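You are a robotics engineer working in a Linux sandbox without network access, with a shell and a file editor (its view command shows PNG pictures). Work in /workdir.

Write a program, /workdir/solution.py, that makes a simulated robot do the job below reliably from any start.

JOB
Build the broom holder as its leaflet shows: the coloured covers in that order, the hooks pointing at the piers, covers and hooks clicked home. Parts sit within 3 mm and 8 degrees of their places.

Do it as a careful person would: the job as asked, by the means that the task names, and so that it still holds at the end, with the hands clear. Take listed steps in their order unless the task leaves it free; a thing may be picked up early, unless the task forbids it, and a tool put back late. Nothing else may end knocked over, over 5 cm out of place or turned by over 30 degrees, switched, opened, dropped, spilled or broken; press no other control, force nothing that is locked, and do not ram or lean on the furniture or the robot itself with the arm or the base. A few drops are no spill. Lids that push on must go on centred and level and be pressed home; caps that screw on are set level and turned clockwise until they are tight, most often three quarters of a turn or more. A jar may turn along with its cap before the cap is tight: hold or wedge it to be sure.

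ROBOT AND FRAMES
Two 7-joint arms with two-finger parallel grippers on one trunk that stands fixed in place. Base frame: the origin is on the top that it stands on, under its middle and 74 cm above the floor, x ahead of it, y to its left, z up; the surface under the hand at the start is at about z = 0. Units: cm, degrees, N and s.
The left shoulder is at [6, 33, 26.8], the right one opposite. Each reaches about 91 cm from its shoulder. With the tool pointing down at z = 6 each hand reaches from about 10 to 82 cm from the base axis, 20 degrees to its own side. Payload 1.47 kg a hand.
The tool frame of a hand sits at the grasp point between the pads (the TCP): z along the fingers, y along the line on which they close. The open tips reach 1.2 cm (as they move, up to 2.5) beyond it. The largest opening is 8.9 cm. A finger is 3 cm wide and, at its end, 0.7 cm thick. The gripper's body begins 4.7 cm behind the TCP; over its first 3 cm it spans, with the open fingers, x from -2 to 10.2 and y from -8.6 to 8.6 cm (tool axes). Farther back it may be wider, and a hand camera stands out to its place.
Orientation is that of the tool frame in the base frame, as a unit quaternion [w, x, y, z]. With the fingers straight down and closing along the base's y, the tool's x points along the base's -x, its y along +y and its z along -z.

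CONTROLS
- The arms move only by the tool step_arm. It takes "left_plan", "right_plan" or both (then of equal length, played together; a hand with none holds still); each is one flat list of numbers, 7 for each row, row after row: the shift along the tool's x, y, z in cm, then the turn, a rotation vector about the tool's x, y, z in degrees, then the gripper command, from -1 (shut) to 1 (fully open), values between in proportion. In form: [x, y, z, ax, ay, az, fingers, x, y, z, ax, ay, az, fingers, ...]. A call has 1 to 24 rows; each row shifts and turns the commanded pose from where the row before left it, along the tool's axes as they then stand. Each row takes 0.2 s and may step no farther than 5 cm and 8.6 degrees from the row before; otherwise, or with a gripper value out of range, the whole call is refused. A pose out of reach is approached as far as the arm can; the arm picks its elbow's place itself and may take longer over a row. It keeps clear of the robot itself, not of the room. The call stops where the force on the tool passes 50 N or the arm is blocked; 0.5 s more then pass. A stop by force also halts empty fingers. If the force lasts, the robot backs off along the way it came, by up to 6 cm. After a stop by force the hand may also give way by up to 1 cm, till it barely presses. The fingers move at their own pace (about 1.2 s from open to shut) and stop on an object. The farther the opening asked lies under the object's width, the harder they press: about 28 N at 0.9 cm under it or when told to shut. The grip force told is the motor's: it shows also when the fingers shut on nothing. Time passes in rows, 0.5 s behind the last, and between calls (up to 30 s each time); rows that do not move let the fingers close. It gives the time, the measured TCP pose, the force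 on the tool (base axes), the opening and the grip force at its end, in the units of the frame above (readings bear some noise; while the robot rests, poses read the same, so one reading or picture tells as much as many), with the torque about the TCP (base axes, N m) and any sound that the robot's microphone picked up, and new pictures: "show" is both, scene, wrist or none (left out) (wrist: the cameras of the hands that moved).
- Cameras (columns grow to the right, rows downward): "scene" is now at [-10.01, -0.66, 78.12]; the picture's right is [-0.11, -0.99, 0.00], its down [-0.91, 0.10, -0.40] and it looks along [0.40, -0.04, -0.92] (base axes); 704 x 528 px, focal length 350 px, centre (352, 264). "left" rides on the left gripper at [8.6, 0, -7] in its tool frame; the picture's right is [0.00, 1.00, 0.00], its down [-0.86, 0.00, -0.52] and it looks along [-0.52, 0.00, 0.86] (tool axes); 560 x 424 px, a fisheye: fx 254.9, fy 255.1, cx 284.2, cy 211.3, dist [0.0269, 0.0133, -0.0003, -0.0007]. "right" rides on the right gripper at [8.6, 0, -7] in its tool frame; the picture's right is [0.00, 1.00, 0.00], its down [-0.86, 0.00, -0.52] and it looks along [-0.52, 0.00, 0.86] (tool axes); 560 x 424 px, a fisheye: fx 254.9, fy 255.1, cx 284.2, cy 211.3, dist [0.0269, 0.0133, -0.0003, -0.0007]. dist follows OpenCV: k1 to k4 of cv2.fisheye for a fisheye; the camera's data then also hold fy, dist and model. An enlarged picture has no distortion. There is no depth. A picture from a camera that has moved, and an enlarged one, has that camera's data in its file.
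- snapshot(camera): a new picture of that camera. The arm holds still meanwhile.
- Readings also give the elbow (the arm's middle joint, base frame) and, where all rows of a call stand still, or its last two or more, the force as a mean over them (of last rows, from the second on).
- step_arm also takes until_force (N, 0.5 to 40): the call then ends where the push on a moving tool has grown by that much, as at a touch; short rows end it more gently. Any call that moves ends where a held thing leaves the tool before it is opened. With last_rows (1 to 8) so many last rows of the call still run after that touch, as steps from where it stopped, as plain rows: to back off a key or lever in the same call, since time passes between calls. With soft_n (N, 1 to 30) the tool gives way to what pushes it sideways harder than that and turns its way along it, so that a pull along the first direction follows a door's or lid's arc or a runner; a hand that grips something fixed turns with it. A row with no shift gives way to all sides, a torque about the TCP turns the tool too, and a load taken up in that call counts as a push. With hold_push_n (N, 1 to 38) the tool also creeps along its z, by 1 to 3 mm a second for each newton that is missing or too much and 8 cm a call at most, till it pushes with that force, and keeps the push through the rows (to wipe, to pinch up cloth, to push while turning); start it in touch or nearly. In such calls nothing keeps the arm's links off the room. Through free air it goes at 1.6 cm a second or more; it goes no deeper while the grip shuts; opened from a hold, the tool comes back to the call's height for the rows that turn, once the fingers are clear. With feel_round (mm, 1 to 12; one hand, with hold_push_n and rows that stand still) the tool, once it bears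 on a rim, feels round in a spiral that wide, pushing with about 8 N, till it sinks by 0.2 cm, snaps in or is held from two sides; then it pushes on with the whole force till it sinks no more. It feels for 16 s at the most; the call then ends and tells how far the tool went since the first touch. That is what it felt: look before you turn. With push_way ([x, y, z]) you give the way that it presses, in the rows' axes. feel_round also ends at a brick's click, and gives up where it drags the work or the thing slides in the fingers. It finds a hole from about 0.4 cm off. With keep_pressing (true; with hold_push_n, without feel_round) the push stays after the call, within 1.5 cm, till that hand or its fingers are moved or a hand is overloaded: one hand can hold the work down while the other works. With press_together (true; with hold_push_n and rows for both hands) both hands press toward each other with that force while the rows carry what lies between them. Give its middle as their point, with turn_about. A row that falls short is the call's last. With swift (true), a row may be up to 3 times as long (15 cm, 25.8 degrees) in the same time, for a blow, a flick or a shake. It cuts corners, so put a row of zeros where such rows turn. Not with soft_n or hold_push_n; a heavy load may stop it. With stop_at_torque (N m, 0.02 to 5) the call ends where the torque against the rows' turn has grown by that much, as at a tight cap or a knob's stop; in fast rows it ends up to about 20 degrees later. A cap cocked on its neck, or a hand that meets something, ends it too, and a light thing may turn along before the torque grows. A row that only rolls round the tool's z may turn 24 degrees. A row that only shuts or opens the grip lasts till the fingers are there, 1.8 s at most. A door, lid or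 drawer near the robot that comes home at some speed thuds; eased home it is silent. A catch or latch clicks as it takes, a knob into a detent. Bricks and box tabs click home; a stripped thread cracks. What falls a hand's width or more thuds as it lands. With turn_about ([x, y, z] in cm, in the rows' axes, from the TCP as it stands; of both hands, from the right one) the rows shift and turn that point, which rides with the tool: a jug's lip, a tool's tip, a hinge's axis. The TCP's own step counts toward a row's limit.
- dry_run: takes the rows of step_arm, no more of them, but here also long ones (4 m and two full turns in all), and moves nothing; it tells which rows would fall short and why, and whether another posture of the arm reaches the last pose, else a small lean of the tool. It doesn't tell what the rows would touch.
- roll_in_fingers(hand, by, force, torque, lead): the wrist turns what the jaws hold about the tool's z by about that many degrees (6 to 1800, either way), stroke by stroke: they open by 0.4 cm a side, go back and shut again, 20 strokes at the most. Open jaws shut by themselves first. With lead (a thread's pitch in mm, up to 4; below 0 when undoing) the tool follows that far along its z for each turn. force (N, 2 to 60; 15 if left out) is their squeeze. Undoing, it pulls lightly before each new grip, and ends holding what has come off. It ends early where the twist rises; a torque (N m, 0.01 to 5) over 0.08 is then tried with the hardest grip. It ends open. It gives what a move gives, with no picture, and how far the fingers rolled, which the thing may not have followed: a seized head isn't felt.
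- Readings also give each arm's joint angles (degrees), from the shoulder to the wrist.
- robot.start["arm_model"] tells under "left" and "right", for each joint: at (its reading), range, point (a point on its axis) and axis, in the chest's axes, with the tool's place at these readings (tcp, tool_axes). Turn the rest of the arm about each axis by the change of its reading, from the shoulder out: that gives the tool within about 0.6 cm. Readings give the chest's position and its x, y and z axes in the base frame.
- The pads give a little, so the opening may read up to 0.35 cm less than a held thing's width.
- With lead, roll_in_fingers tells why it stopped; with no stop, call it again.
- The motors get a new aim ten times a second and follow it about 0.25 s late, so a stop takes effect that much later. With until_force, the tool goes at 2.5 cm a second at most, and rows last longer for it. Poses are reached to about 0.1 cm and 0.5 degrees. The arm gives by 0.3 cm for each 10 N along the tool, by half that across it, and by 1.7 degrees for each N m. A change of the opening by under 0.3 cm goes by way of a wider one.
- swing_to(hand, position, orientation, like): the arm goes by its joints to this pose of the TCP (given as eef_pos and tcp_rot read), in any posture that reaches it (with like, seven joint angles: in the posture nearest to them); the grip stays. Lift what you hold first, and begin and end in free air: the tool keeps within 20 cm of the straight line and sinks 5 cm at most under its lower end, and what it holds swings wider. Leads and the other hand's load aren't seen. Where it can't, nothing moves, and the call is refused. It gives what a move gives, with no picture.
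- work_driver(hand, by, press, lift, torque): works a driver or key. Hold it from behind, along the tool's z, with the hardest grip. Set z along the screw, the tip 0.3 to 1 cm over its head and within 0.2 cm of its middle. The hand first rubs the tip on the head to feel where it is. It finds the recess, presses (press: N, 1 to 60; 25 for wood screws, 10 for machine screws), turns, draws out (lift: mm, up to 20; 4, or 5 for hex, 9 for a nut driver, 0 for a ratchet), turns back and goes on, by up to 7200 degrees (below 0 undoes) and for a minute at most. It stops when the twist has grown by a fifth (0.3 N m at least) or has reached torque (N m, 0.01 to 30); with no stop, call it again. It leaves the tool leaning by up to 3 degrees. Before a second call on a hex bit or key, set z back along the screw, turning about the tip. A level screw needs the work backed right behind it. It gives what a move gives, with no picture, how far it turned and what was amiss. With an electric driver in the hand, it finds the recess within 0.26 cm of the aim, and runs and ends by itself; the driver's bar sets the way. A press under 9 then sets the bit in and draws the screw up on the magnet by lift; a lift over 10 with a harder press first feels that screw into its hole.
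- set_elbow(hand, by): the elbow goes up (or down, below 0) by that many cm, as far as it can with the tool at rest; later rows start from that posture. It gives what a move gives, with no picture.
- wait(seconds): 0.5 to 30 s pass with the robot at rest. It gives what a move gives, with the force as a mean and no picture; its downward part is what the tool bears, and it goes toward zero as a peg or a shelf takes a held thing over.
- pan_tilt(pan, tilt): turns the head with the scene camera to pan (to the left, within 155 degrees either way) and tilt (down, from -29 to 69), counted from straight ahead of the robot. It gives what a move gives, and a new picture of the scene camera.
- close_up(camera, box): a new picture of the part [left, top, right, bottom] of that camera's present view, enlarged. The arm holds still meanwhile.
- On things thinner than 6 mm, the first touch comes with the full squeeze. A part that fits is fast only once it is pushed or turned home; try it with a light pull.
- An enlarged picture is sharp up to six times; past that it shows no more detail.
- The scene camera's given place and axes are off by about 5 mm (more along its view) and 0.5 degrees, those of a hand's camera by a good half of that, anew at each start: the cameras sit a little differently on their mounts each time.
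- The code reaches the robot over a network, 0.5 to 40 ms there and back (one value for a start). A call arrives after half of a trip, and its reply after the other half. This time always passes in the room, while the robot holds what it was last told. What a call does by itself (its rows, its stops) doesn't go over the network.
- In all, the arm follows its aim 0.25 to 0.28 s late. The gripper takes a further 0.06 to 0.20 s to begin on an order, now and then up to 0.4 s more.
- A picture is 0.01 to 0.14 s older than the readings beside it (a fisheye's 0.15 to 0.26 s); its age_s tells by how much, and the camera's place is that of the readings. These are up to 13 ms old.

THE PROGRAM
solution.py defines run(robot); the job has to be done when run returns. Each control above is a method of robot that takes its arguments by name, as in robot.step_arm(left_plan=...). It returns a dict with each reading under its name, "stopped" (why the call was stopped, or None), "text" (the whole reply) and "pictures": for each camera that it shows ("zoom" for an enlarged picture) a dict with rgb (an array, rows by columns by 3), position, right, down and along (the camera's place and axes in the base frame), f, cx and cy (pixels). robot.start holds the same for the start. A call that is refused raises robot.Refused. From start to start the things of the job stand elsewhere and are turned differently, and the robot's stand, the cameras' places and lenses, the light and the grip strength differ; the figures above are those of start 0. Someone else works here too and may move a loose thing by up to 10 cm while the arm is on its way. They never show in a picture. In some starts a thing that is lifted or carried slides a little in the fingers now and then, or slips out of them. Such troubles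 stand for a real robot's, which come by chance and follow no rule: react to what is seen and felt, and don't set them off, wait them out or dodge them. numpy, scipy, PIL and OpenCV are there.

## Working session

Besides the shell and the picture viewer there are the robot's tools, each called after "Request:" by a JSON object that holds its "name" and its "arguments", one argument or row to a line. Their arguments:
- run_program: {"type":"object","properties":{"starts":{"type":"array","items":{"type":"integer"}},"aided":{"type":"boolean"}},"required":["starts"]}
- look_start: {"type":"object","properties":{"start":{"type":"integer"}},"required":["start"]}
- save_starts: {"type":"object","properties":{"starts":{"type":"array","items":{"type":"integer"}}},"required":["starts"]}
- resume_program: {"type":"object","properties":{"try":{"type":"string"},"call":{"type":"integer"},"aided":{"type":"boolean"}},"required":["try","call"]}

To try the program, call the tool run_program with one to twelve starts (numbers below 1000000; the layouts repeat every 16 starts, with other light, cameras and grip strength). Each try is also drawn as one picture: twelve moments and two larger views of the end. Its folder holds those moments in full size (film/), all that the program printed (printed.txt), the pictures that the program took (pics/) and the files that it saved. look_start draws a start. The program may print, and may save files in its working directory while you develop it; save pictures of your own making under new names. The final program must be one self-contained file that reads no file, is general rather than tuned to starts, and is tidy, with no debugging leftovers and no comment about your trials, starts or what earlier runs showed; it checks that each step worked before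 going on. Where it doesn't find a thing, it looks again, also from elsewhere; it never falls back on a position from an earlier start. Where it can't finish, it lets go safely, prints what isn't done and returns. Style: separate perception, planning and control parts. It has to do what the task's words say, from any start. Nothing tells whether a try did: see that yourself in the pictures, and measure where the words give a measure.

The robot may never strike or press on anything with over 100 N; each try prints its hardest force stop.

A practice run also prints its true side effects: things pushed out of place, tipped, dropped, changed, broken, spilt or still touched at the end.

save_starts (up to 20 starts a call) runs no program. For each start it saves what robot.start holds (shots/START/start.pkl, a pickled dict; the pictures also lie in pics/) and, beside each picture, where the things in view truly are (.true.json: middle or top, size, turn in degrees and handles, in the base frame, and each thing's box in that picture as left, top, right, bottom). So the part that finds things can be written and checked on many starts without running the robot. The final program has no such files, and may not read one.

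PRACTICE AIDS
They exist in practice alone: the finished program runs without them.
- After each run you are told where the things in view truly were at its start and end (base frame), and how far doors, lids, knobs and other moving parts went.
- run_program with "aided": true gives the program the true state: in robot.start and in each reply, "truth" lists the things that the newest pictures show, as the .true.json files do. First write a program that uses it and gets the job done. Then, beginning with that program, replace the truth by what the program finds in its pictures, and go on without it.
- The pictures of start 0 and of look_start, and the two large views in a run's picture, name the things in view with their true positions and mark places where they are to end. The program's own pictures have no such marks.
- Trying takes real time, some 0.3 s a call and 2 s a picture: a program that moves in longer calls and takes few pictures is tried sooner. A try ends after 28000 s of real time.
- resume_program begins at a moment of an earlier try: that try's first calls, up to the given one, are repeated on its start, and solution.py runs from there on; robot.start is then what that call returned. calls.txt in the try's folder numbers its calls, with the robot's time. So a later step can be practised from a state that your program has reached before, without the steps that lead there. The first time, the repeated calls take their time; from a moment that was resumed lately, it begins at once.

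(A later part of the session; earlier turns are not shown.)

```bash
cd /workdir; cat src/f_arms.py src/g_grasps.py
```

```text
# --------------------------------------------------------------------------
# Planning 1: arm postures and collision-free routes
# --------------------------------------------------------------------------

class Obstacles:
    """The table top and some solids on it."""

    def __init__(self, solids):
        self.solids = list(solids)
        self.boxes = [(solid.corners.min(0), solid.corners.max(0)) for solid in self.solids]

    def clearance(self, points, most, table=True):
        """The free distance round each point, told up to the given most."""
        flat = points.reshape(-1, 3)
        free = np.minimum(flat[:, 2], most) if table else np.full(len(flat), float(most))
        lowest, highest = flat.min(0) - most, flat.max(0) + most
        for solid, (low, high) in zip(self.solids, self.boxes):
            if (low < highest).all() and (high > lowest).all():
                near = np.flatnonzero(((flat > low - most) & (flat < high + most)).all(1))
                if len(near):
                    free[near] = np.minimum(free[near], solid.clearance(flat[near]))
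        return free.reshape(points.shape[:-1])

    def least(self, poses, points, most, table=True):
        """For each pose, the least clearance of these points that ride on it."""
        world = points @ poses[:, :3, :3].transpose(0, 2, 1) + poses[:, None, :3, 3]
        return self.clearance(world, most, table).min(1)


class Arm:
    """Kinematics of one arm, worked for many postures at once."""

    LEVER = 25.0
    WRIST_RADIUS = 4.6

    def __init__(self, start, name):
        model, chest = start['arm_model'][name], frame(*start['chest axes'], start['chest position'])
        self.rest, self.limits = np.array(model['at']), np.array(model['range'])
        self.points = carry(chest, model['point'])
        self.axes = unit(np.array(model['axis']) @ chest[:3, :3].T)
        self.tool = chest @ frame(*model['tool_axes'], model['tcp'])
        self.foot = self.points[0] * [1, 1, 0]
        x, y, _ = self.foot
        self.column = [drum(6.5, 0, 1.4, x, y, corners=16), drum(4.9, 0, 32, x, y, corners=16)]
        self.other_arm = Solid(np.vstack([ring(10, 18, x, -y, 12), ring(10, 62, x - 2, -0.82 * y, 12)]))  # as it is parked
        self.seeds = np.array([[swivel, -20, -swivel, 120, twist, bend, roll] for roll in (-120, 0, 120)
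                               for swivel, twist, bend in ((0, 0, 75), (35, 70, 75), (-35, -70, 75), (0, 150, -40))], float)

    def forward(self, postures):
        """Each joint's point and axis, and the tool's pose."""
        n = len(postures)
        R, t = np.tile(np.eye(3), (n, 1, 1)), np.zeros((n, 3))
        points, axes = np.empty((n, 7, 3)), np.empty((n, 7, 3))
        angles = np.radians(postures - self.rest)[:, :, None, None]
        for i, (point, axis) in enumerate(zip(self.points, self.axes)):
            points[:, i], axes[:, i] = R @ point + t, R @ axis
            K = np.cross(np.eye(3), axis)
            R = R @ (np.eye(3) + np.sin(angles[:, i]) * K + (1 - np.cos(angles[:, i])) * (K @ K))
            t = points[:, i] - R @ point
        moved = np.tile(np.eye(4), (n, 1, 1))
        moved[:, :3, :3], moved[:, :3, 3] = R, t
        return points, axes, moved @ self.tool

    def solve(self, poses, postures, steps=14, tidy=0.0):
        """Postures near the given ones that reach the poses, and whether they do.

        With tidy, the spare freedom is used to straighten the elbow and to leave the joints' ends.
        """
        q = np.array(postures, float)
        low, high = self.limits[:, 0] + 3, self.limits[:, 1] - 3
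        for step in range(steps):
            points, axes, tools = self.forward(q)
            spin = poses[..., :3, :3] @ tools[:, :3, :3].transpose(0, 2, 1)
            sine = 0.5 * (spin - spin.transpose(0, 2, 1))[:, [2, 0, 1], [1, 2, 0]]
            angle = np.arctan2(np.linalg.norm(sine, axis=1), 0.5 * (np.trace(spin, axis1=1, axis2=2) - 1))
            error = np.hstack([poses[..., :3, 3] - tools[:, :3, 3], self.LEVER * angle[:, None] * unit(sine + 1e-12)])
            J = np.concatenate([np.cross(axes, tools[:, None, :3, 3] - points), self.LEVER * axes], 2)
            back = J @ np.linalg.inv(J.transpose(0, 2, 1) @ J + 1.5 * np.eye(6))
            change = np.degrees(back @ error[..., None])
            if tidy and step < steps - 6:
                wish = -tidy * q * [0, 0, 1, 0, 0.3, 0, 0] + np.clip(q, low + 18, high - 18) - q
                change += wish[..., None] - back @ (J.transpose(0, 2, 1) @ wish[..., None])
            change = change[..., 0]
            q = np.clip(q + change / np.maximum(1, np.abs(change).max(1, keepdims=True) / 30), low, high)
        return q, np.linalg.norm(error, axis=1) < 0.08

    def link_centres(self, postures):
        """Centres of spheres that cover the elbow, the forearm and the wrist, and the tool's pose."""
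        points, axes, tools = self.forward(postures)
        elbow, wrist = points[:, 3], points[:, 4]
        forearm = axes[:, 4] * np.sign(((elbow - wrist) * axes[:, 4]).sum(1))[:, None]
        behind = [tools[:, :3, 3] - back * tools[:, :3, 2] for back in (17.0, 21.0, 25.0)]
        centres = [elbow] + [wrist + t * forearm for t in (32, 24, 16, 8, 0)] + behind
        return np.stack(centres, 1), tools

    def link_clearance(self, postures, obstacles, most=4.0):
        centres, _ = self.link_centres(postures)
        return obstacles.clearance(centres, most + self.WRIST_RADIUS).min(1) - self.WRIST_RADIUS

    def strain(self, postures):
        """How awkward each posture is."""
        slack = np.minimum(postures - self.limits[:, 0], self.limits[:, 1] - postures)
        near_end = (np.maximum(0, 1 - slack / 18) ** 2).sum(1)
        stretched = np.maximum(0, 1 - (postures[:, 3] - self.limits[3, 0]) / 40)
        return np.abs(postures) @ [0.002, 0, 0.01, 0, 0.004, 0, 0.001] + 2 * near_end + stretched + 0.6 * (postures[:, 5] < 0)

    def reach(self, paths, now, obstacles):
        """For each list of tool poses: the best postures that follow it (or None), and their cost."""
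        paths = np.array(paths)
        seeds = np.tile(np.vstack([now, self.seeds]), (len(paths), 1, 1))
        wrists = paths[:, 0, :3, 3] - 25 * paths[:, 0, :3, 2] - self.foot
        seeds[:, 1:, 0] += np.sign(self.axes[0, 2]) * heading(wrists.T)[:, None]
        owner = np.repeat(np.arange(len(paths)), seeds.shape[1])
        q, good = self.solve(paths[owner, 0], seeds.reshape(-1, 7), steps=30, tidy=0.3)
        owner, postures = owner[good], q[good][:, None]
        for k in range(1, paths.shape[1]):
            if len(owner):
                q, good = self.solve(paths[owner, k], postures[:, -1], steps=10)
                good &= np.abs(q - postures[:, -1]).max(1) < 45
                owner, postures = owner[good], np.concatenate([postures, q[:, None]], 1)[good]
        best, costs = [None] * len(paths), np.full(len(paths), np.inf)
        if len(owner):
            flat = postures.reshape(-1, 7)
            free = self.link_clearance(flat, obstacles).reshape(len(owner), -1).min(1)
            cost = self.strain(flat).reshape(len(owner), -1).max(1) + 0.5 * (4 - free)
            cost += 0.002 * np.abs(postures[:, -1] - now).max(1) + np.where(free < 2.0, np.inf, 0)
            for k in np.argsort(-cost):
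                if np.isfinite(cost[k]):
                    best[owner[k]], costs[owner[k]] = postures[k], cost[k]
        return best, costs

    def clearance(self, postures, obstacles, riders, most=4.0):
        """The least clearance of the links and of the points that ride on the tool."""
        tools = self.forward(postures)[2]
        return np.minimum(self.link_clearance(postures, obstacles, most), obstacles.least(tools, riders, most))

    def clear_between(self, a, b, obstacles, riders):
        """Whether the joints may go straight from a to b: with 1.5 cm to spare, or nearly as much as at the ends."""
        share = np.linspace(0, 1, int(np.abs(b - a).max() / 3) + 6)[:, None]
        postures = a + share * (b - a)
        free = self.clearance(postures, obstacles, riders)
        tcp = self.forward(postures)[2][:, :3, 3]
        need = [free[end] - 0.3 + 0.15 * np.linalg.norm(tcp - tcp[end], axis=1) for end in (0, -1)]
        return (free >= np.minimum(1.5, np.minimum(*need))).all()

    def above(self, posture):
        """Postures like this one with the tool drawn up into free air."""
        tool = self.forward(posture[None])[2][0]
        outward = (tool[:3, 3] - self.foot) * [1, 1, 0]
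        radius = np.linalg.norm(outward)
        moves = [unit(outward) * (np.clip(radius, 26, far) - radius) + Z * max(height - tool[2, 3], 3)
                 for height, far in ((19, 58), (27, 42))]
        q, good = self.solve(np.array([shift(*move) @ tool for move in moves]), [posture] * len(moves))
        return list(q[good])

    @staticmethod
    def hub(swivel, roll):
        """A posture with the hand drawn in, high above the table."""
        return np.array([swivel, -27, 0, 134, 0, 73, roll], float)

    def routes(self, a, b, obstacles, riders):
        """Lists of postures that lead from a to b clear of the obstacles, the simplest first."""
        known = {}

        def clear(p, q):
            key = (p.tobytes(), q.tobytes())
            if key not in known:
                known[key] = self.clear_between(p, q, obstacles, riders)
            return known[key]

        if clear(a, b):
            yield [b]
        ups, downs = ([[]] + [[q] for q in self.above(end)] for end in (a, b))
        hubs = [[]] + [[self.hub(swivel, (a[6] + b[6]) / 2)] for swivel in ((a[0] + b[0]) / 2, 0, -45)]
        for hub, up, down in itertools.product(hubs, ups, downs):
            way = [a] + up + hub + down + [b]
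            if len(way) > 2 and all(clear(p, q) for p, q in zip(way, way[1:])):
                yield way[1:]

    def legs(self, a, b):
        """The way from a to b, cut into legs on which the tool keeps near a straight line."""
        tcp = self.forward(np.array([a, (a + b) / 2, b]))[2][:, :3, 3]
        bow = tcp[1] - (tcp[0] + tcp[2]) / 2
        if np.linalg.norm(bow) < 12 and tcp[1, 2] > min(tcp[0, 2], tcp[2, 2]) - 3:
            return [b]
        return self.legs(a, (a + b) / 2) + self.legs((a + b) / 2, b)


# --------------------------------------------------------------------------
# Planning 2: where to look from, how to grip, and where to put things down
# --------------------------------------------------------------------------

CRUISE = 9.8  # the hands and their loads travel above this height
CLUTTER = block((-30, 90), (-120, 120), (0, 7.3))


def facing_down(camera_heading, lean=0.0):
    """The tool's axes with the camera on that side of it; a lean tips the camera's side up."""
    return turn(Z, camera_heading) @ turn(Y, -lean) @ turn(X, 180)


def camera_at(hand, point, axes):
    """The tool pose with these axes that puts the camera at a point."""
    return shift(*(point - (axes @ hand.camera.mount)[:3, 3])) @ axes


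def barriers(world, hand):
    """What a hand's whole arm has to keep clear of."""
    return world.tall_things() + world.by_leaflet([SHELF]) + [hand.arm.other_arm]


def airspace(world, hand):
    return Obstacles(barriers(world, hand) + [CLUTTER])


def in_reach(hand, paths, costs, world, batch=8):
    """Yield (cost, path, postures) for those paths of tool poses that the arm can follow, cheap ones first."""
    order = [k for k in np.argsort(costs) if np.isfinite(costs[k])]
    tall, ready = Obstacles(barriers(world, hand) + [CLUTTER.at(shift(0, 0, -5))]), []
    for first in range(0, len(order), batch):
        chosen = order[first:first + batch]
        for k, postures, strain in zip(chosen, *hand.arm.reach([paths[k] for k in chosen], hand.posture, tall)):
            if postures is not None:
                heapq.heappush(ready, (costs[k] + strain, k, postures))
        while ready and (first + batch >= len(order) or ready[0][0] < costs[order[first + batch]] + 0.7):
            cost, k, postures = heapq.heappop(ready)
            yield cost, paths[k], postures


def look_poses(hand, world, point, distance, taken, without=None):
    """Yield tool poses and postures that show a point from another side than the views taken."""
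    axes = np.array([facing_down(h, lean) for lean in (-15, 0, 15, 30, 45, 60) for h in range(0, 360, 15)])
    sight = (axes @ hand.camera.mount)[:, :3, :3] @ unit(np.array([0, -0.12, 1]))
    poses = np.array([camera_at(hand, point - distance * ray, T) for ray, T in zip(sight, axes)])
    slant = np.degrees(np.arccos(-sight[:, 2]))
    costs = ((slant - 33) / 30) ** 2 + 0.004 * np.array([gap(T, hand.tool)[1] for T in poses])
    for view in taken:
        apart = np.degrees(np.arccos(np.clip(sight @ unit(point - view.camera[:3, 3]), -1, 1)))
        costs += 4 * np.maximum(0, 1 - apart / 60) ** 2
    costs += 0.5 * sum(solid.meets(point, -sight, distance) for solid in world.solids(without))
    for solid, aside in itertools.product(world.tall_things(), ring(2.0, 0, corners=4)):
        costs += 1.0 * solid.meets(point + aside, -sight, distance)
    costs += 0.5 * np.maximum(0, hand.arm.foot[0] - poses[:, 0, 3])
    costs[airspace(world, hand).least(poses, hand.riders(), 3.0) < 2.0] = np.inf
    for _, (pose,), (posture,) in in_reach(hand, poses[:, None], costs, world):
        yield pose, posture


def thickness(solids, xs, zs):
    """For a grid in x and z, the least and the greatest y of the solids (nan where there is none)."""
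    cells = np.stack(np.meshgrid(xs, [0.0], zs, [1.0], indexing='ij'), -1)[:, 0, :, 0]
    low, high = np.full((2, len(xs), len(zs)), np.nan)
    for solid in solids:
        slope = np.where(np.abs(solid.planes[:, 1]) < 1e-6, 1e-6, solid.planes[:, 1])
        y = -(cells @ solid.planes.T) / slope
        first, last = y[..., slope < 0].max(-1), y[..., slope > 0].min(-1)
        low = np.fmin(low, np.where(first < last, first, np.nan))
        high = np.fmax(high, np.where(first < last, last, np.nan))
    return low, high


@dataclass(eq=False)
class Grip:
    """The tool's pose in a part's frame, the width held, and how poor the hold is."""

    pose: np.ndarray
    width: float
    cost: float


def grips_along(shape, axes):
    """All grips with the tool in these axes, the firmest first."""
    solids = placed(shape.solids, inverse(axes))
    corners = carry(inverse(axes), shape.corners)
    (x0, _, z0), (x1, _, z1) = corners.min(0), corners.max(0)
    xs, zs = np.arange(x0 + 0.03, x1, 0.08), np.arange(z0 + 0.03, z1, 0.08)
    low, high = thickness(solids, xs, zs)
    x, z = np.meshgrid(xs, zs, indexing='ij')
    sides = np.arange(-2.7, 2.8, 0.3) + carry(inverse(axes), shape.middle)[0]
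    grips = []
    for side, tip in itertools.product(sides, np.arange(z0 + 0.3, min(z0 + 3.0, z1 + 0.9), 0.12)):
        beyond = np.where(np.isnan(low), np.inf, np.maximum(np.abs(x - side) - 1.5, z - tip))
        if (beyond < -0.08).sum() < 4:
            continue
        left, right = low[beyond < 0.15].min(), high[beyond < 0.15].max()
        pinched = (beyond < -0.08) & (low < left + 0.04) & (high > right - 0.04)
        if pinched.sum() < 4 or right - left < 0.6:
            continue
        across, along, width = x[pinched], z[pinched], round(right - left, 1)
        cost = (0.25 / np.hypot(across.std(), along.std()) + 0.06 / (along.std() + 0.02)
                + 0.2 * abs(across.mean() - side) + 0.15 * max(0, tip - z0 - 2.1) + 0.02 * width)
        grips.append(Grip(axes @ shift(side, (left + right) / 2, tip - finger_tip(width)), width, cost))
    return sorted(grips, key=lambda grip: grip.cost)


@functools.lru_cache(maxsize=None)
def grip_families(kind):
    """Lists of grips, one list for each way in which the tool may stand to the part."""
    angles = range(-90, 90, 15) if len(kind.symmetries) > 1 else range(-180, 180, 15)
    families = []
    for closing, angle in itertools.product(kind.pinches, angles):
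        along = X if closing[2] else -Z
        families.append(grips_along(kind.shape, frame(np.cross(closing, along), closing, along, (0, 0, 0)) @ turn(Y, angle)))
    return [family for family in families if family]


def tilt_of(poses):
    return np.degrees(np.arccos(np.clip(-poses[..., 2, 2], -1, 1)))


class Site:
    """A place to fetch a part from or to bring it to: the part's possible poses there, and what is round it."""

    SLACK = 0.8  # the least by which the fingers open wider than the part

    def __init__(self, world, part, poses, costs=0.0, steepest=66.0, fussiness=0.5, leeways=(0.1, 0.3, 1.0)):
        self.world, self.shape, self.poses = world, part.kind.shape, np.reshape(poses, (-1, 4, 4))
        self.costs, self.steepest, self.fussiness = costs + np.zeros(len(poses)), steepest, fussiness
        self.leeways = leeways  # by how much the fingers' margin may be cut, step by step, once the part is held
        self.obstacles, self.cloths = Obstacles(world.solids(part)), Obstacles(world.cloths)

    def leaning(self, grip):
        """For each of the part's poses, what the tool's tilt costs with this grip."""
        tools = self.poses @ grip
        level = np.abs(tools[:, 2, 1]) < 0.7
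        return np.where(level & (tilt_of(tools) <= self.steepest), self.costs + self.fussiness * (tilt_of(tools) / 45) ** 2, np.inf)

    def least_lean(self, family):
        return self.leaning(family[0].pose).min(initial=np.inf)

    def crowding(self, grip, width, leeway=0.0):
        """For each of the part's poses, what tilt and lack of room for the fingers cost with this grip."""
        costs, tools = self.leaning(grip), self.poses @ grip
        wide, shut = finger_points(round(width + self.SLACK, 1)), finger_points(width)
        for points in (wide[::9], np.vstack([wide, shut])):
            open_ = np.flatnonzero(np.isfinite(costs))
            if len(open_):
                costs[open_[self.obstacles.least(tools[open_], points, 0.2) < 0.1 - leeway]] = np.inf
        open_ = np.flatnonzero(np.isfinite(costs))
        if len(open_):
            costs[open_] += 1.2 * (0.6 - self.obstacles.least(shift(0, 0, 0.5) @ tools[open_], wide, 0.6))
            costs[open_] += 0.4 * (self.cloths.least(tools[open_], wide, 0.2, table=False) < 0)
        return costs

    def path(self, pose, grip, width):
        """The tool's poses: drawn back from the part, at it, and with the part lifted clear."""
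        tool = pose @ grip
        tips = carry(tool, finger_points(width))[:, 2].min()
        lowest = min(tips, carry(pose, self.shape.corners)[:, 2].min())
        back = max((CRUISE - tips) / -tool[2, 2], 4.0)
        return np.array([tool @ shift(0, 0, -back), tool, shift(0, 0, CRUISE - lowest) @ tool])

    def ways(self, hand, grip, width, leeway=0.0):
        """Yield (cost, path, postures) for the ways in which a hand can visit the site with this grip."""
        costs = self.crowding(grip, width, leeway)
        paths = [self.path(pose, grip, width) if np.isfinite(cost) else None for pose, cost in zip(self.poses, costs)]
        wide, tall = finger_points(round(width + self.SLACK, 1)), Obstacles(barriers(self.world, hand))
        for k in np.flatnonzero(np.isfinite(costs)):
            back, at, up = paths[k]
            swept = np.array([nudge(at, share * difference(end, at)) for end in (back, up) for share in (0, 0.08, 0.2, 0.4, 0.7, 1)])
            body = self.obstacles.least(swept, PALM_POINTS, 2.0).min()
            free = tall.least(swept, np.vstack([wide[::4], PALM_POINTS]), 4.0, table=False).min()
            if min(body - 0.5, free - 1.3, self.obstacles.least(swept, wide, 0.2).min() - 0.08) < -leeway:
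                costs[k] = np.inf
            costs[k] += 0.3 * (2 - body) + 0.8 * (4 - free) + 0.002 * gap(at, hand.tool)[1]
        yield from in_reach(hand, paths, costs, self.world)

    def opening(self, tool, width):
        """How wide the fingers may open there."""
        options = [round(width + slack, 1) for slack in (1.8, 1.3, self.SLACK)]
        free = [self.obstacles.least((shift(0, 0, 0.4) @ tool)[None], finger_points(wide), 0.35)[0] for wide in options]
        return options[np.argmax(np.array(free) >= free[-1] - 0.02)]


def best_grip(family, source, target):
    """The grip of a family that suits both sites best, and its cost."""
    best, least = None, np.inf
    floor = source.least_lean(family) + target.least_lean(family)
    for grip in family:
        if grip.cost + floor > least - 0.03:
            break
        cost = grip.cost + source.crowding(grip.pose, grip.width).min()
        if cost < least:
            cost += target.crowding(grip.pose, grip.width).min()
        if cost < least:
            best, least = grip, cost
    return best, least


def plan_picks(hands, kind, source, target):
    """Yield (hand, grip, path, postures) for picks after which the same hand can visit the target, best first.

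    The first of the hands is preferred.
    """
    queue, count = [], itertools.count()
    for family in grip_families(kind):
        bound = family[0].cost + source.least_lean(family) + target.least_lean(family)
        if np.isfinite(bound):
            heapq.heappush(queue, (bound, next(count), 'family', family))
    while queue:
        _, _, stage, item = heapq.heappop(queue)
        if stage == 'family':
            grip, cost = best_grip(item, source, target)
            for rank, hand in enumerate(hands if grip else ()):
                heapq.heappush(queue, (cost + 0.8 * rank, next(count), 'grip', (hand, grip, 0.8 * rank)))
        elif stage == 'grip':
            hand, grip, extra = item
            picks = list(itertools.islice(source.ways(hand, grip.pose, grip.width), 2))
            for placing, _, _ in itertools.islice(target.ways(hand, grip.pose, grip.width), 1 if picks else 0):
                for picking, path, postures in picks:
                    cost = grip.cost + picking + placing + extra - 1.5
                    heapq.heappush(queue, (cost, next(count), 'pick', (hand, grip, path, postures)))
        else:
            yield item


def free_spots(world, hands, part, most):
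    """Points on the table or in a tray with room round them and in easy reach, the best first, with their costs."""
    cells = np.mgrid[12:54:1.5, -63:64:1.5, :1].reshape(3, -1).T
    solids = world.solids(part) + world.cloths
    room, headroom = (Obstacles(solid for solid in solids if solid.corners[:, 2].max() > z).clearance(cells + z * Z, most, False)
                      for z, most in ((0.7, 6.0), (2.8, 16.0)))
    radius = np.array([np.linalg.norm(cells - hand.arm.foot, axis=1) for hand in hands])
    costs = 0.03 * np.abs(radius - 40).min(0) + 0.012 * np.linalg.norm(cells - part.middle * [1, 1, 0], axis=1)
    costs += 0.15 * (6 - room) + 0.05 * (16 - headroom) + np.where(room < 3.3, np.inf, 0)
    spots = []
    while len(spots) < most and np.isfinite(costs.min()):
        cell = cells[costs.argmin()]
        spots.append((cell + world.floor(cell) * Z, costs.min()))
        costs[np.linalg.norm(cells - cell, axis=1) < 9] = np.inf
    return spots


def resting_site(world, hands, part, rests):
    """The site of the poses in which a part may be put down where there is room."""
    kind, poses, costs = part.kind, [], []
    for (spot, toll), (rest, cost) in itertools.product(free_spots(world, hands, part, 6), rests):
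        corners = carry(rest, kind.shape.corners)
        lying = shift(*-carry(rest, kind.shape.middle)[:2], -corners[:, 2].min()) @ rest
        outward = min((spot - hand.arm.foot for hand in hands), key=np.linalg.norm)
        for yaw, symmetry in itertools.product(range(0, 360, 30), kind.symmetries[::max(len(kind.symmetries) // 4, 1)]):
            poses.append(shift(*spot) @ turn(Z, yaw) @ lying @ symmetry)
            costs.append(cost + toll + 0.6 * abs(unit(outward) @ poses[-1][:3, 2]))
    return Site(world, part, poses, np.array(costs) - min(costs, default=0))


def lying_site(world, part):
    return Site(world, part, part.pose @ part.kind.symmetries)


def seat_site(world, part):
    """The site of all the empty seats that suit a part; those far from the hooks' tray are filled first."""
    seats = [world.rail @ seat for seat in world.seats_for(part.kind, part.colour)]
    poses = np.concatenate([seat @ part.kind.symmetries for seat in seats])
    far = np.linalg.norm(poses[:, :2, 3] - world.trays[1][:2, 3], axis=1) * (part.kind is HOOKS)
    return Site(world, part, poses, 0.03 * (far.max() - far), steepest=50.0, fussiness=1.0, leeways=(0.1, 0.3))


def leads_on(world, hands, part):
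    """Whether a part that lay in this pose could be taken to its seat, or at least be stood up."""
    targets = [seat_site(world, part)]
    if abs(part.pose[2, 2]) < 0.9:
        targets.append(resting_site(world, hands, part, part.kind.rests[:1]))
    return any(next(plan_picks(hands, part.kind, lying_site(world, part), target), None) for target in targets)


def pressing_ways(world, hand, part):
    """Yield (cost, path, postures) for setting the shut finger tips just above a fitted part."""
    top = world.rail @ part.pose @ shift(0, 0, part.kind.shape.corners[:, 2].max() + 0.4)
    tools = [shift(*top[:3, 3]) @ facing_down(h, lean) @ shift(0, 0, -finger_tip(0)) for h in range(0, 360, 30) for lean in (0, -15)]
    paths = [[shift(0, 0, CRUISE + 1 - top[2, 3]) @ tool, tool] for tool in tools]
    yield from in_reach(hand, paths, [0.03 * tilt_of(tool) + 0.004 * gap(tool, hand.tool)[1] for tool in tools], world)
```

```bash
cd /workdir; cat src/h_control.py src/i_scout.py
```

```text
# --------------------------------------------------------------------------
# Control: the two hands
# --------------------------------------------------------------------------

class Setback(Exception):
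    """A step did not work out; the robot is at rest and may try again."""


class NoWay(Setback):
    """No way was found to where a hand had to go."""


class Slip(Setback):
    """A part left the fingers; its pose tells where it is likely to have landed."""

    def __init__(self, part):
        super().__init__(f'the {part.name} slipped out of the fingers')
        self.part = part


class Link:
    """The connection to the robot: keeps the newest readings and counts the clicks heard."""

    def __init__(self, robot):
        self.robot, self.readings = robot, dict(robot.start)
        self.clicks = 0  # the parts that snapped home, less those that popped out again

    def call(self, control, **arguments):
        reply = getattr(self.robot, control)(**arguments)
        self.readings.update(reply)
        for line in reply['text'].lower().splitlines():
            if line.startswith('heard'):
                self.clicks += line.count('snap') - line.count('pop')
        return reply


class Hand:
    """One arm with its gripper and camera."""

    FULL_WIDTH = 8.9

    def __init__(self, link, name):
        self.link, self.name = link, name
        start = link.robot.start
        self.arm = Arm(start, name)
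        self.side = np.sign(self.arm.foot[1])
        picture = start['pictures'].get(name) or link.call('snapshot', camera=name)['pictures'][name]
        self.camera = HandCamera(picture, self.tool)
        self.aim, self.opening = self.tool, self.FULL_WIDTH
        self.load, self.held_width = None, 0.0  # the part that is held, with its pose in the tool's frame
        self.trail = []  # the poses and postures from which the hand has travelled on
        self.at_rest = True

    def reading(self, what):
        return self.link.readings[f'{self.name}_{what}']

    @property
    def tool(self):
        w, x, y, z = self.reading('tcp_rot')
        return frame(*Rotation.from_quat([x, y, z, w]).as_matrix().T, self.reading('eef_pos'))

    @property
    def posture(self):
        return np.array(self.reading('joint angles'), float)

    @property
    def width(self):
        return round(float(np.clip(self.reading('grip_width'), 0, self.FULL_WIDTH)), 1)

    def riders(self):
        """Points on everything that moves with the tool."""
        held = [solid.corners for solid in self.load.solids] if self.load else []
        return np.vstack([finger_points(self.width), PALM_POINTS] + held)

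    def rest(self):
        if not self.at_rest:
            self.link.call('wait', seconds=0.8)
            self.at_rest = True

    def check_load(self):
        """Raise a slip if the fingers no longer hold their part."""
        if self.load and self.width < self.held_width - 0.15:
            self.rest()
            self.held_width = self.width
            if self.width < 0.4:
                part, self.load, self.aim = self.load, None, self.tool
                fall = max(carry(self.tool, part.middle)[2] - 2.5, 0)
                raise Slip(Part(part.kind, shift(0, 0, -fall) @ self.tool @ part.pose, part.colour))

    def move(self, control, **arguments):
        """Make a call that moves the hand; tells why it was stopped, if so."""
        stopped = self.link.call(control, **arguments)['stopped']
        self.at_rest = False
        self.check_load()
        return stopped

    def plan(self, steps):
        """The argument that gives these steps (shift and turn in tool axes) as rows."""
        command = 2 * self.opening / self.FULL_WIDTH - 1
        return {f'{self.name}_plan': [float(value) for step in steps for value in (*step, command)]}

    def set_opening(self, width):
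        width = float(np.clip(width, 0, self.FULL_WIDTH))
        if width != self.opening:
            self.opening = width
            self.move('step_arm', **self.plan([np.zeros(6)]))

    def glide(self, goal, pace=2.0, **options):
        """Move straight to a pose at this pace (cm a row); tells why it stopped short, if so."""
        start, (distance, angle) = self.aim, gap(goal, self.aim)
        count = int(np.ceil(max(distance / pace, angle / 6, 1)))
        move, steps = difference(goal, start), []
        for k in range(count):
            axes = nudge(start, move * k / count)[:3, :3]
            steps.append(np.concatenate([move[:3] @ axes, move[3:] @ axes]) / count)
        for first in range(0, count, 24):
            stopped = self.move('step_arm', **self.plan(steps[first:first + 24]), **options)
            if stopped:
                share = (self.tool[:3, 3] - start[:3, 3]) @ move[:3] / max(distance, 1e-3) ** 2
                self.aim = nudge(start, move * share)
                return stopped
        self.aim = goal
        return None

    def can_glide(self, goals):
        """Whether the robot itself finds straight moves through these poses in reach."""
        steps = [(difference(b, a).reshape(2, 3) @ a[:3, :3]).ravel() for a, b in zip([self.aim, *goals], goals)]
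        return 'fall short' not in self.link.call('dry_run', **self.plan(steps))['text']

    def swing(self, goal, posture=None):
        """Go by the joints, which is the most exact way; tells whether the hand got there."""
        x, y, z, w = Rotation.from_matrix(goal[:3, :3]).as_quat()
        like = self.posture if posture is None else posture
        try:
            stopped = self.move('swing_to', hand=self.name, position=goal[:3, 3].tolist(),
                                orientation=[float(w), float(x), float(y), float(z)], like=like.tolist())
        except self.link.robot.Refused:
            return False
        arrived = not stopped and gap(self.tool, goal)[0] < 1.0
        self.aim = goal if arrived else self.tool
        return arrived

    def follow(self, legs, goal):
        """Swing through some postures, the last of them to the goal, or else back to the start.

        A long leg that is refused is halved.
        """
        passed = []
        while legs:
            tool, posture = self.tool, self.posture
            arrived = self.swing(self.arm.forward(legs[0][None])[2][0] if legs[1:] else goal, legs[0])
            moved = np.abs(self.posture - posture).max() > 1
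            passed += [(tool, posture)] * int(moved)
            if arrived:
                legs = legs[1:]
            elif not moved and np.abs(legs[0] - posture).max() > 45:
                legs = [(posture + legs[0]) / 2] + legs
            else:
                while passed and self.swing(*passed.pop()):
                    pass
                return False
        self.trail += passed
        return True

    def travel(self, goal, posture, obstacles):
        """Go to a pose in a posture, round the obstacles; tells whether the hand got there."""
        start = self.posture
        for route in itertools.islice(self.arm.routes(start, posture, obstacles, self.riders()), 4):
            if self.follow([leg for a, b in zip([start] + route, route) for leg in self.arm.legs(a, b)], goal):
                return True
            if np.abs(self.posture - start).max() > 8:
                return False
        return False

    def retreat(self, obstacles):
        """Draw the arm in; if it is hemmed in, it first goes back the way it came.  Tells whether it moved."""
        start, hub = self.posture, self.arm.hub(0, 0)
        for _ in range(6):
            if self.travel(self.arm.forward(hub[None])[2][0], hub, obstacles) or not self.trail:
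                break
            self.swing(*self.trail.pop())
        return np.abs(self.posture - start).max() > 8

    def view(self, point=None, radius=None):
        """A whole picture, in which the load is only a screen, or an enlarged one of this radius round a point."""
        self.rest()
        screens = finger_solids(self.width) + PALM[:1]
        if point is None:
            picture = self.link.call('snapshot', camera=self.name)['pictures'][self.name]
            screens += self.load.solids if self.load else []
        else:
            local = carry(inverse(self.tool @ self.camera.mount), point)
            half = np.clip(self.camera.lens.f[0] * np.arctan(radius / np.linalg.norm(local)), 47, 170)
            middle = np.clip(self.camera.lens.project(local), half, self.camera.size - half)
            box = np.concatenate([middle - half, middle + half]).tolist()
            picture = self.link.call('close_up', camera=self.name, box=box)['pictures']['zoom']
        self.check_load()
        return View(picture, self.tool, self.camera, placed(screens, self.tool))


# --------------------------------------------------------------------------
# Control 2: getting about and looking
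# --------------------------------------------------------------------------

class Scout:
    """Moves the hands through free air, one at a time, and keeps the knowledge of the table up to date."""

    # Camera place, heading and lean of the left hand's wide views; the right hand's are their mirror image.
    SURVEY = ((22, 47, 32, 140, 13), (38, 52, 33, 60, 13), (42, 32, 33, 0, 13),
              (42, 8, 35, -15, 25), (22, 24, 32, -140, 13), (22, 3, 33, -160, 13))
    ASIDE = ((0, 0, 0), (-2, 4, -3), (1, -4, -4), (-4, 0, 2))

    def __init__(self, robot):
        self.link = Link(robot)
        self.hands = [Hand(self.link, name) for name in ('left', 'right')]
        self.world = World(HEAD_STAND + [solid for hand in self.hands for solid in hand.arm.column])
        self.busy, self.calibrated, self.surveys = list(self.hands), False, 0

    # ---- getting about

    def rise(self, hand, pace=2.0):
        """Lift the hand straight up to its travelling height."""
        lowest = carry(hand.tool, hand.riders())[:, 2].min()
        if lowest < CRUISE - 1.5:
            hand.glide(shift(0, 0, CRUISE - lowest) @ hand.aim, pace)

    def go(self, hand, goal, posture=None):
        """Bring a hand to a pose in free air, with the other hand out of its way; tells whether it got there."""
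        for other in [other for other in self.busy if other is not hand]:
            self.park(other)
        self.busy = [hand]
        return self.fly(hand, goal, posture)

    def fly(self, hand, goal, posture=None):
        self.rise(hand)
        air = airspace(self.world, hand)
        if posture is None and air.least(goal[None], hand.riders(), 3.0)[0] > 2.0:
            posture = next((q for _, _, (q,) in in_reach(hand, [[goal]], [0.0], self.world)), None)
        return posture is not None and (hand.travel(goal, posture, air) or hand.retreat(air) and hand.travel(goal, posture, air))

    def park(self, hand):
        for x, y in ((14, 72), (22, 67), (30, 62), (34, 57)):
            if self.fly(hand, shift(x, hand.side * y, 30) @ facing_down(hand.side * 80)):
                break
        self.busy = [other for other in self.busy if other is not hand]

    def look(self, hand, point, radius, count, distance=20.0, taken=(), without=None):
        """Views of a point from several sides: enlarged to a radius round it, or whole if that is None."""
        views = []
        for _ in range(count):
            for pose, posture in itertools.islice(look_poses(hand, self.world, point, distance, [*taken, *views], without), 6):
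                if self.go(hand, pose, posture):
                    views.append(hand.view(point, radius) if radius else hand.view())
                    break
        return views

    def nearest_first(self, point):
        """The hands, with the one first that is better placed for a point."""
        return sorted(self.hands, key=lambda hand: np.linalg.norm(point - hand.arm.foot) - 25 * (hand in self.busy))

    # ---- finding things

    def wide_views(self, hand):
        """Whole pictures of the hand's side of the table, from other places at each survey."""
        views, aside = [], self.ASIDE[(self.surveys - 1) % len(self.ASIDE)]
        for x, y, z, camera_heading, lean in self.SURVEY:
            place = np.array([x, hand.side * y, z]) + aside
            if self.go(hand, camera_at(hand, place, facing_down(hand.side * camera_heading, lean))):
                views.append(hand.view())
        return views

    def rail_views(self, hand):
        """Enlarged views of the rail from all sides."""
        views = []
        for x in (0, -8, 8, 0):
            views += self.look(hand, carry(self.world.rail, (x, 0, PLATE_Z)), 14, 1, 26.0, views)
        return views

    def first_survey(self):
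        """Find the leaflet, the rail and the trays, and fit the cameras to them; gives the wide views."""
        world, taken = self.world, {hand: self.wide_views(hand) for hand in self.hands}
        wide = [view for views in taken.values() for view in views]
        learn_table_hue(wide)
        world.leaflet = seen(find_leaflet(TopView(wide, world.fixtures)), 'leaflet')
        top = TopView(wide, world.tall_things())
        world.rail = seen(find_rail(top), 'rail')
        for hand in self.hands[::-1]:
            taken[hand] += self.rail_views(hand)
            starts = [align_rail([view], RAIL, world.rail, 2.0)[:1] for view in taken[hand]]
            (world.rail,), share = calibrate(taken[hand], [RAIL], [world.rail], starts)
            if share < 0.55:
                raise Setback('the rail does not match its pictures')
        trays = seen(find_trays(top), 'trays')
        for views in taken.values():
            (world.rail, *trays), _ = calibrate(views, [RAIL, *TRAYS], [world.rail, *trays])
        self.calibrated = True
        return wide

    def survey(self):
        """Look over the whole table with both hands, and find everything anew."""
        world = self.world
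        self.surveys += 1
        views = [view for hand in self.hands for view in self.wide_views(hand)] if self.calibrated else self.first_survey()
        world.leaflet = fit_shape(views, LEAFLET, world.leaflet, level_doubt(1, 0.05, 2), (0.8, 0.4, 0.2))[0]
        world.order = world.order or seen(read_leaflet(views, world.leaflet), 'order of the covers')
        top = TopView(views, world.tall_things())
        world.rail, share = align_rail(views, world.assembly(), world.rail, 1.0)
        if share < 0.45:
            world.rail = seen(find_rail(top, world.assembly(), world.rail), 'rail')
        world.trays = seen(find_trays(top), 'trays')
        world.take_stock(top)
        self.complete_stock(top)

    def complete_stock(self, top):
        """Look closely at the places where the parts may be that are still lacking."""
        world = self.world
        for material in MATERIALS:
            for spot in world.hiding_places(top, material) if world.sought(material) else ():
                if world.sought(material) and not any(solid.clearance(spot) < 1.8 for solid in world.lying()):
                    self.inspect(spot, material)

    def inspect(self, point, material):
        """Look at a spot from all sides, and note the lacking parts of this material that lie there."""
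        world, views = self.world, []
        for hand in self.nearest_first(point):
            if len(views) < 3:
                views += self.look(hand, point, 5.5, 4 - len(views), taken=views)
        if len(views) > 1 and world.sought(material):
            for kind, T in find_parts(views, world.sought(material), MATERIALS[material][0], point, world.near(point, 10)):
                world.add(Part(kind, T, material * (kind is COVERS)))
                if not world.sought(material):
                    break

    def sight_rail(self, hand):
        """Measure where the rail is now; gives the move by which it was off."""
        world = self.world
        rail, share = align_rail([hand.view()], world.assembly(), world.rail, 0.8)
        if share < 0.52:
            views = self.look(hand, world.rail[:3, 3], None, 3, 30.0)
            world.rail = seen(find_rail(TopView(views, world.tall_things()), world.assembly(), world.rail), 'rail')
            raise Setback('the rail was not where it had been')
        move, world.rail = rail @ inverse(world.rail), rail
        return move

    def begin(self):
        """Draw both hands up and back, away from the leaflet."""
        for hand in self.hands:
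            x, y, z = hand.tool[:3, 3]
            hand.glide(shift(min(38 - x, 0), 0, max(29 - z, 0)) @ hand.aim, 4.0)


def seen(finding, name):
    if finding is None:
        raise Setback(f'the {name} could not be made out')
    return finding
```

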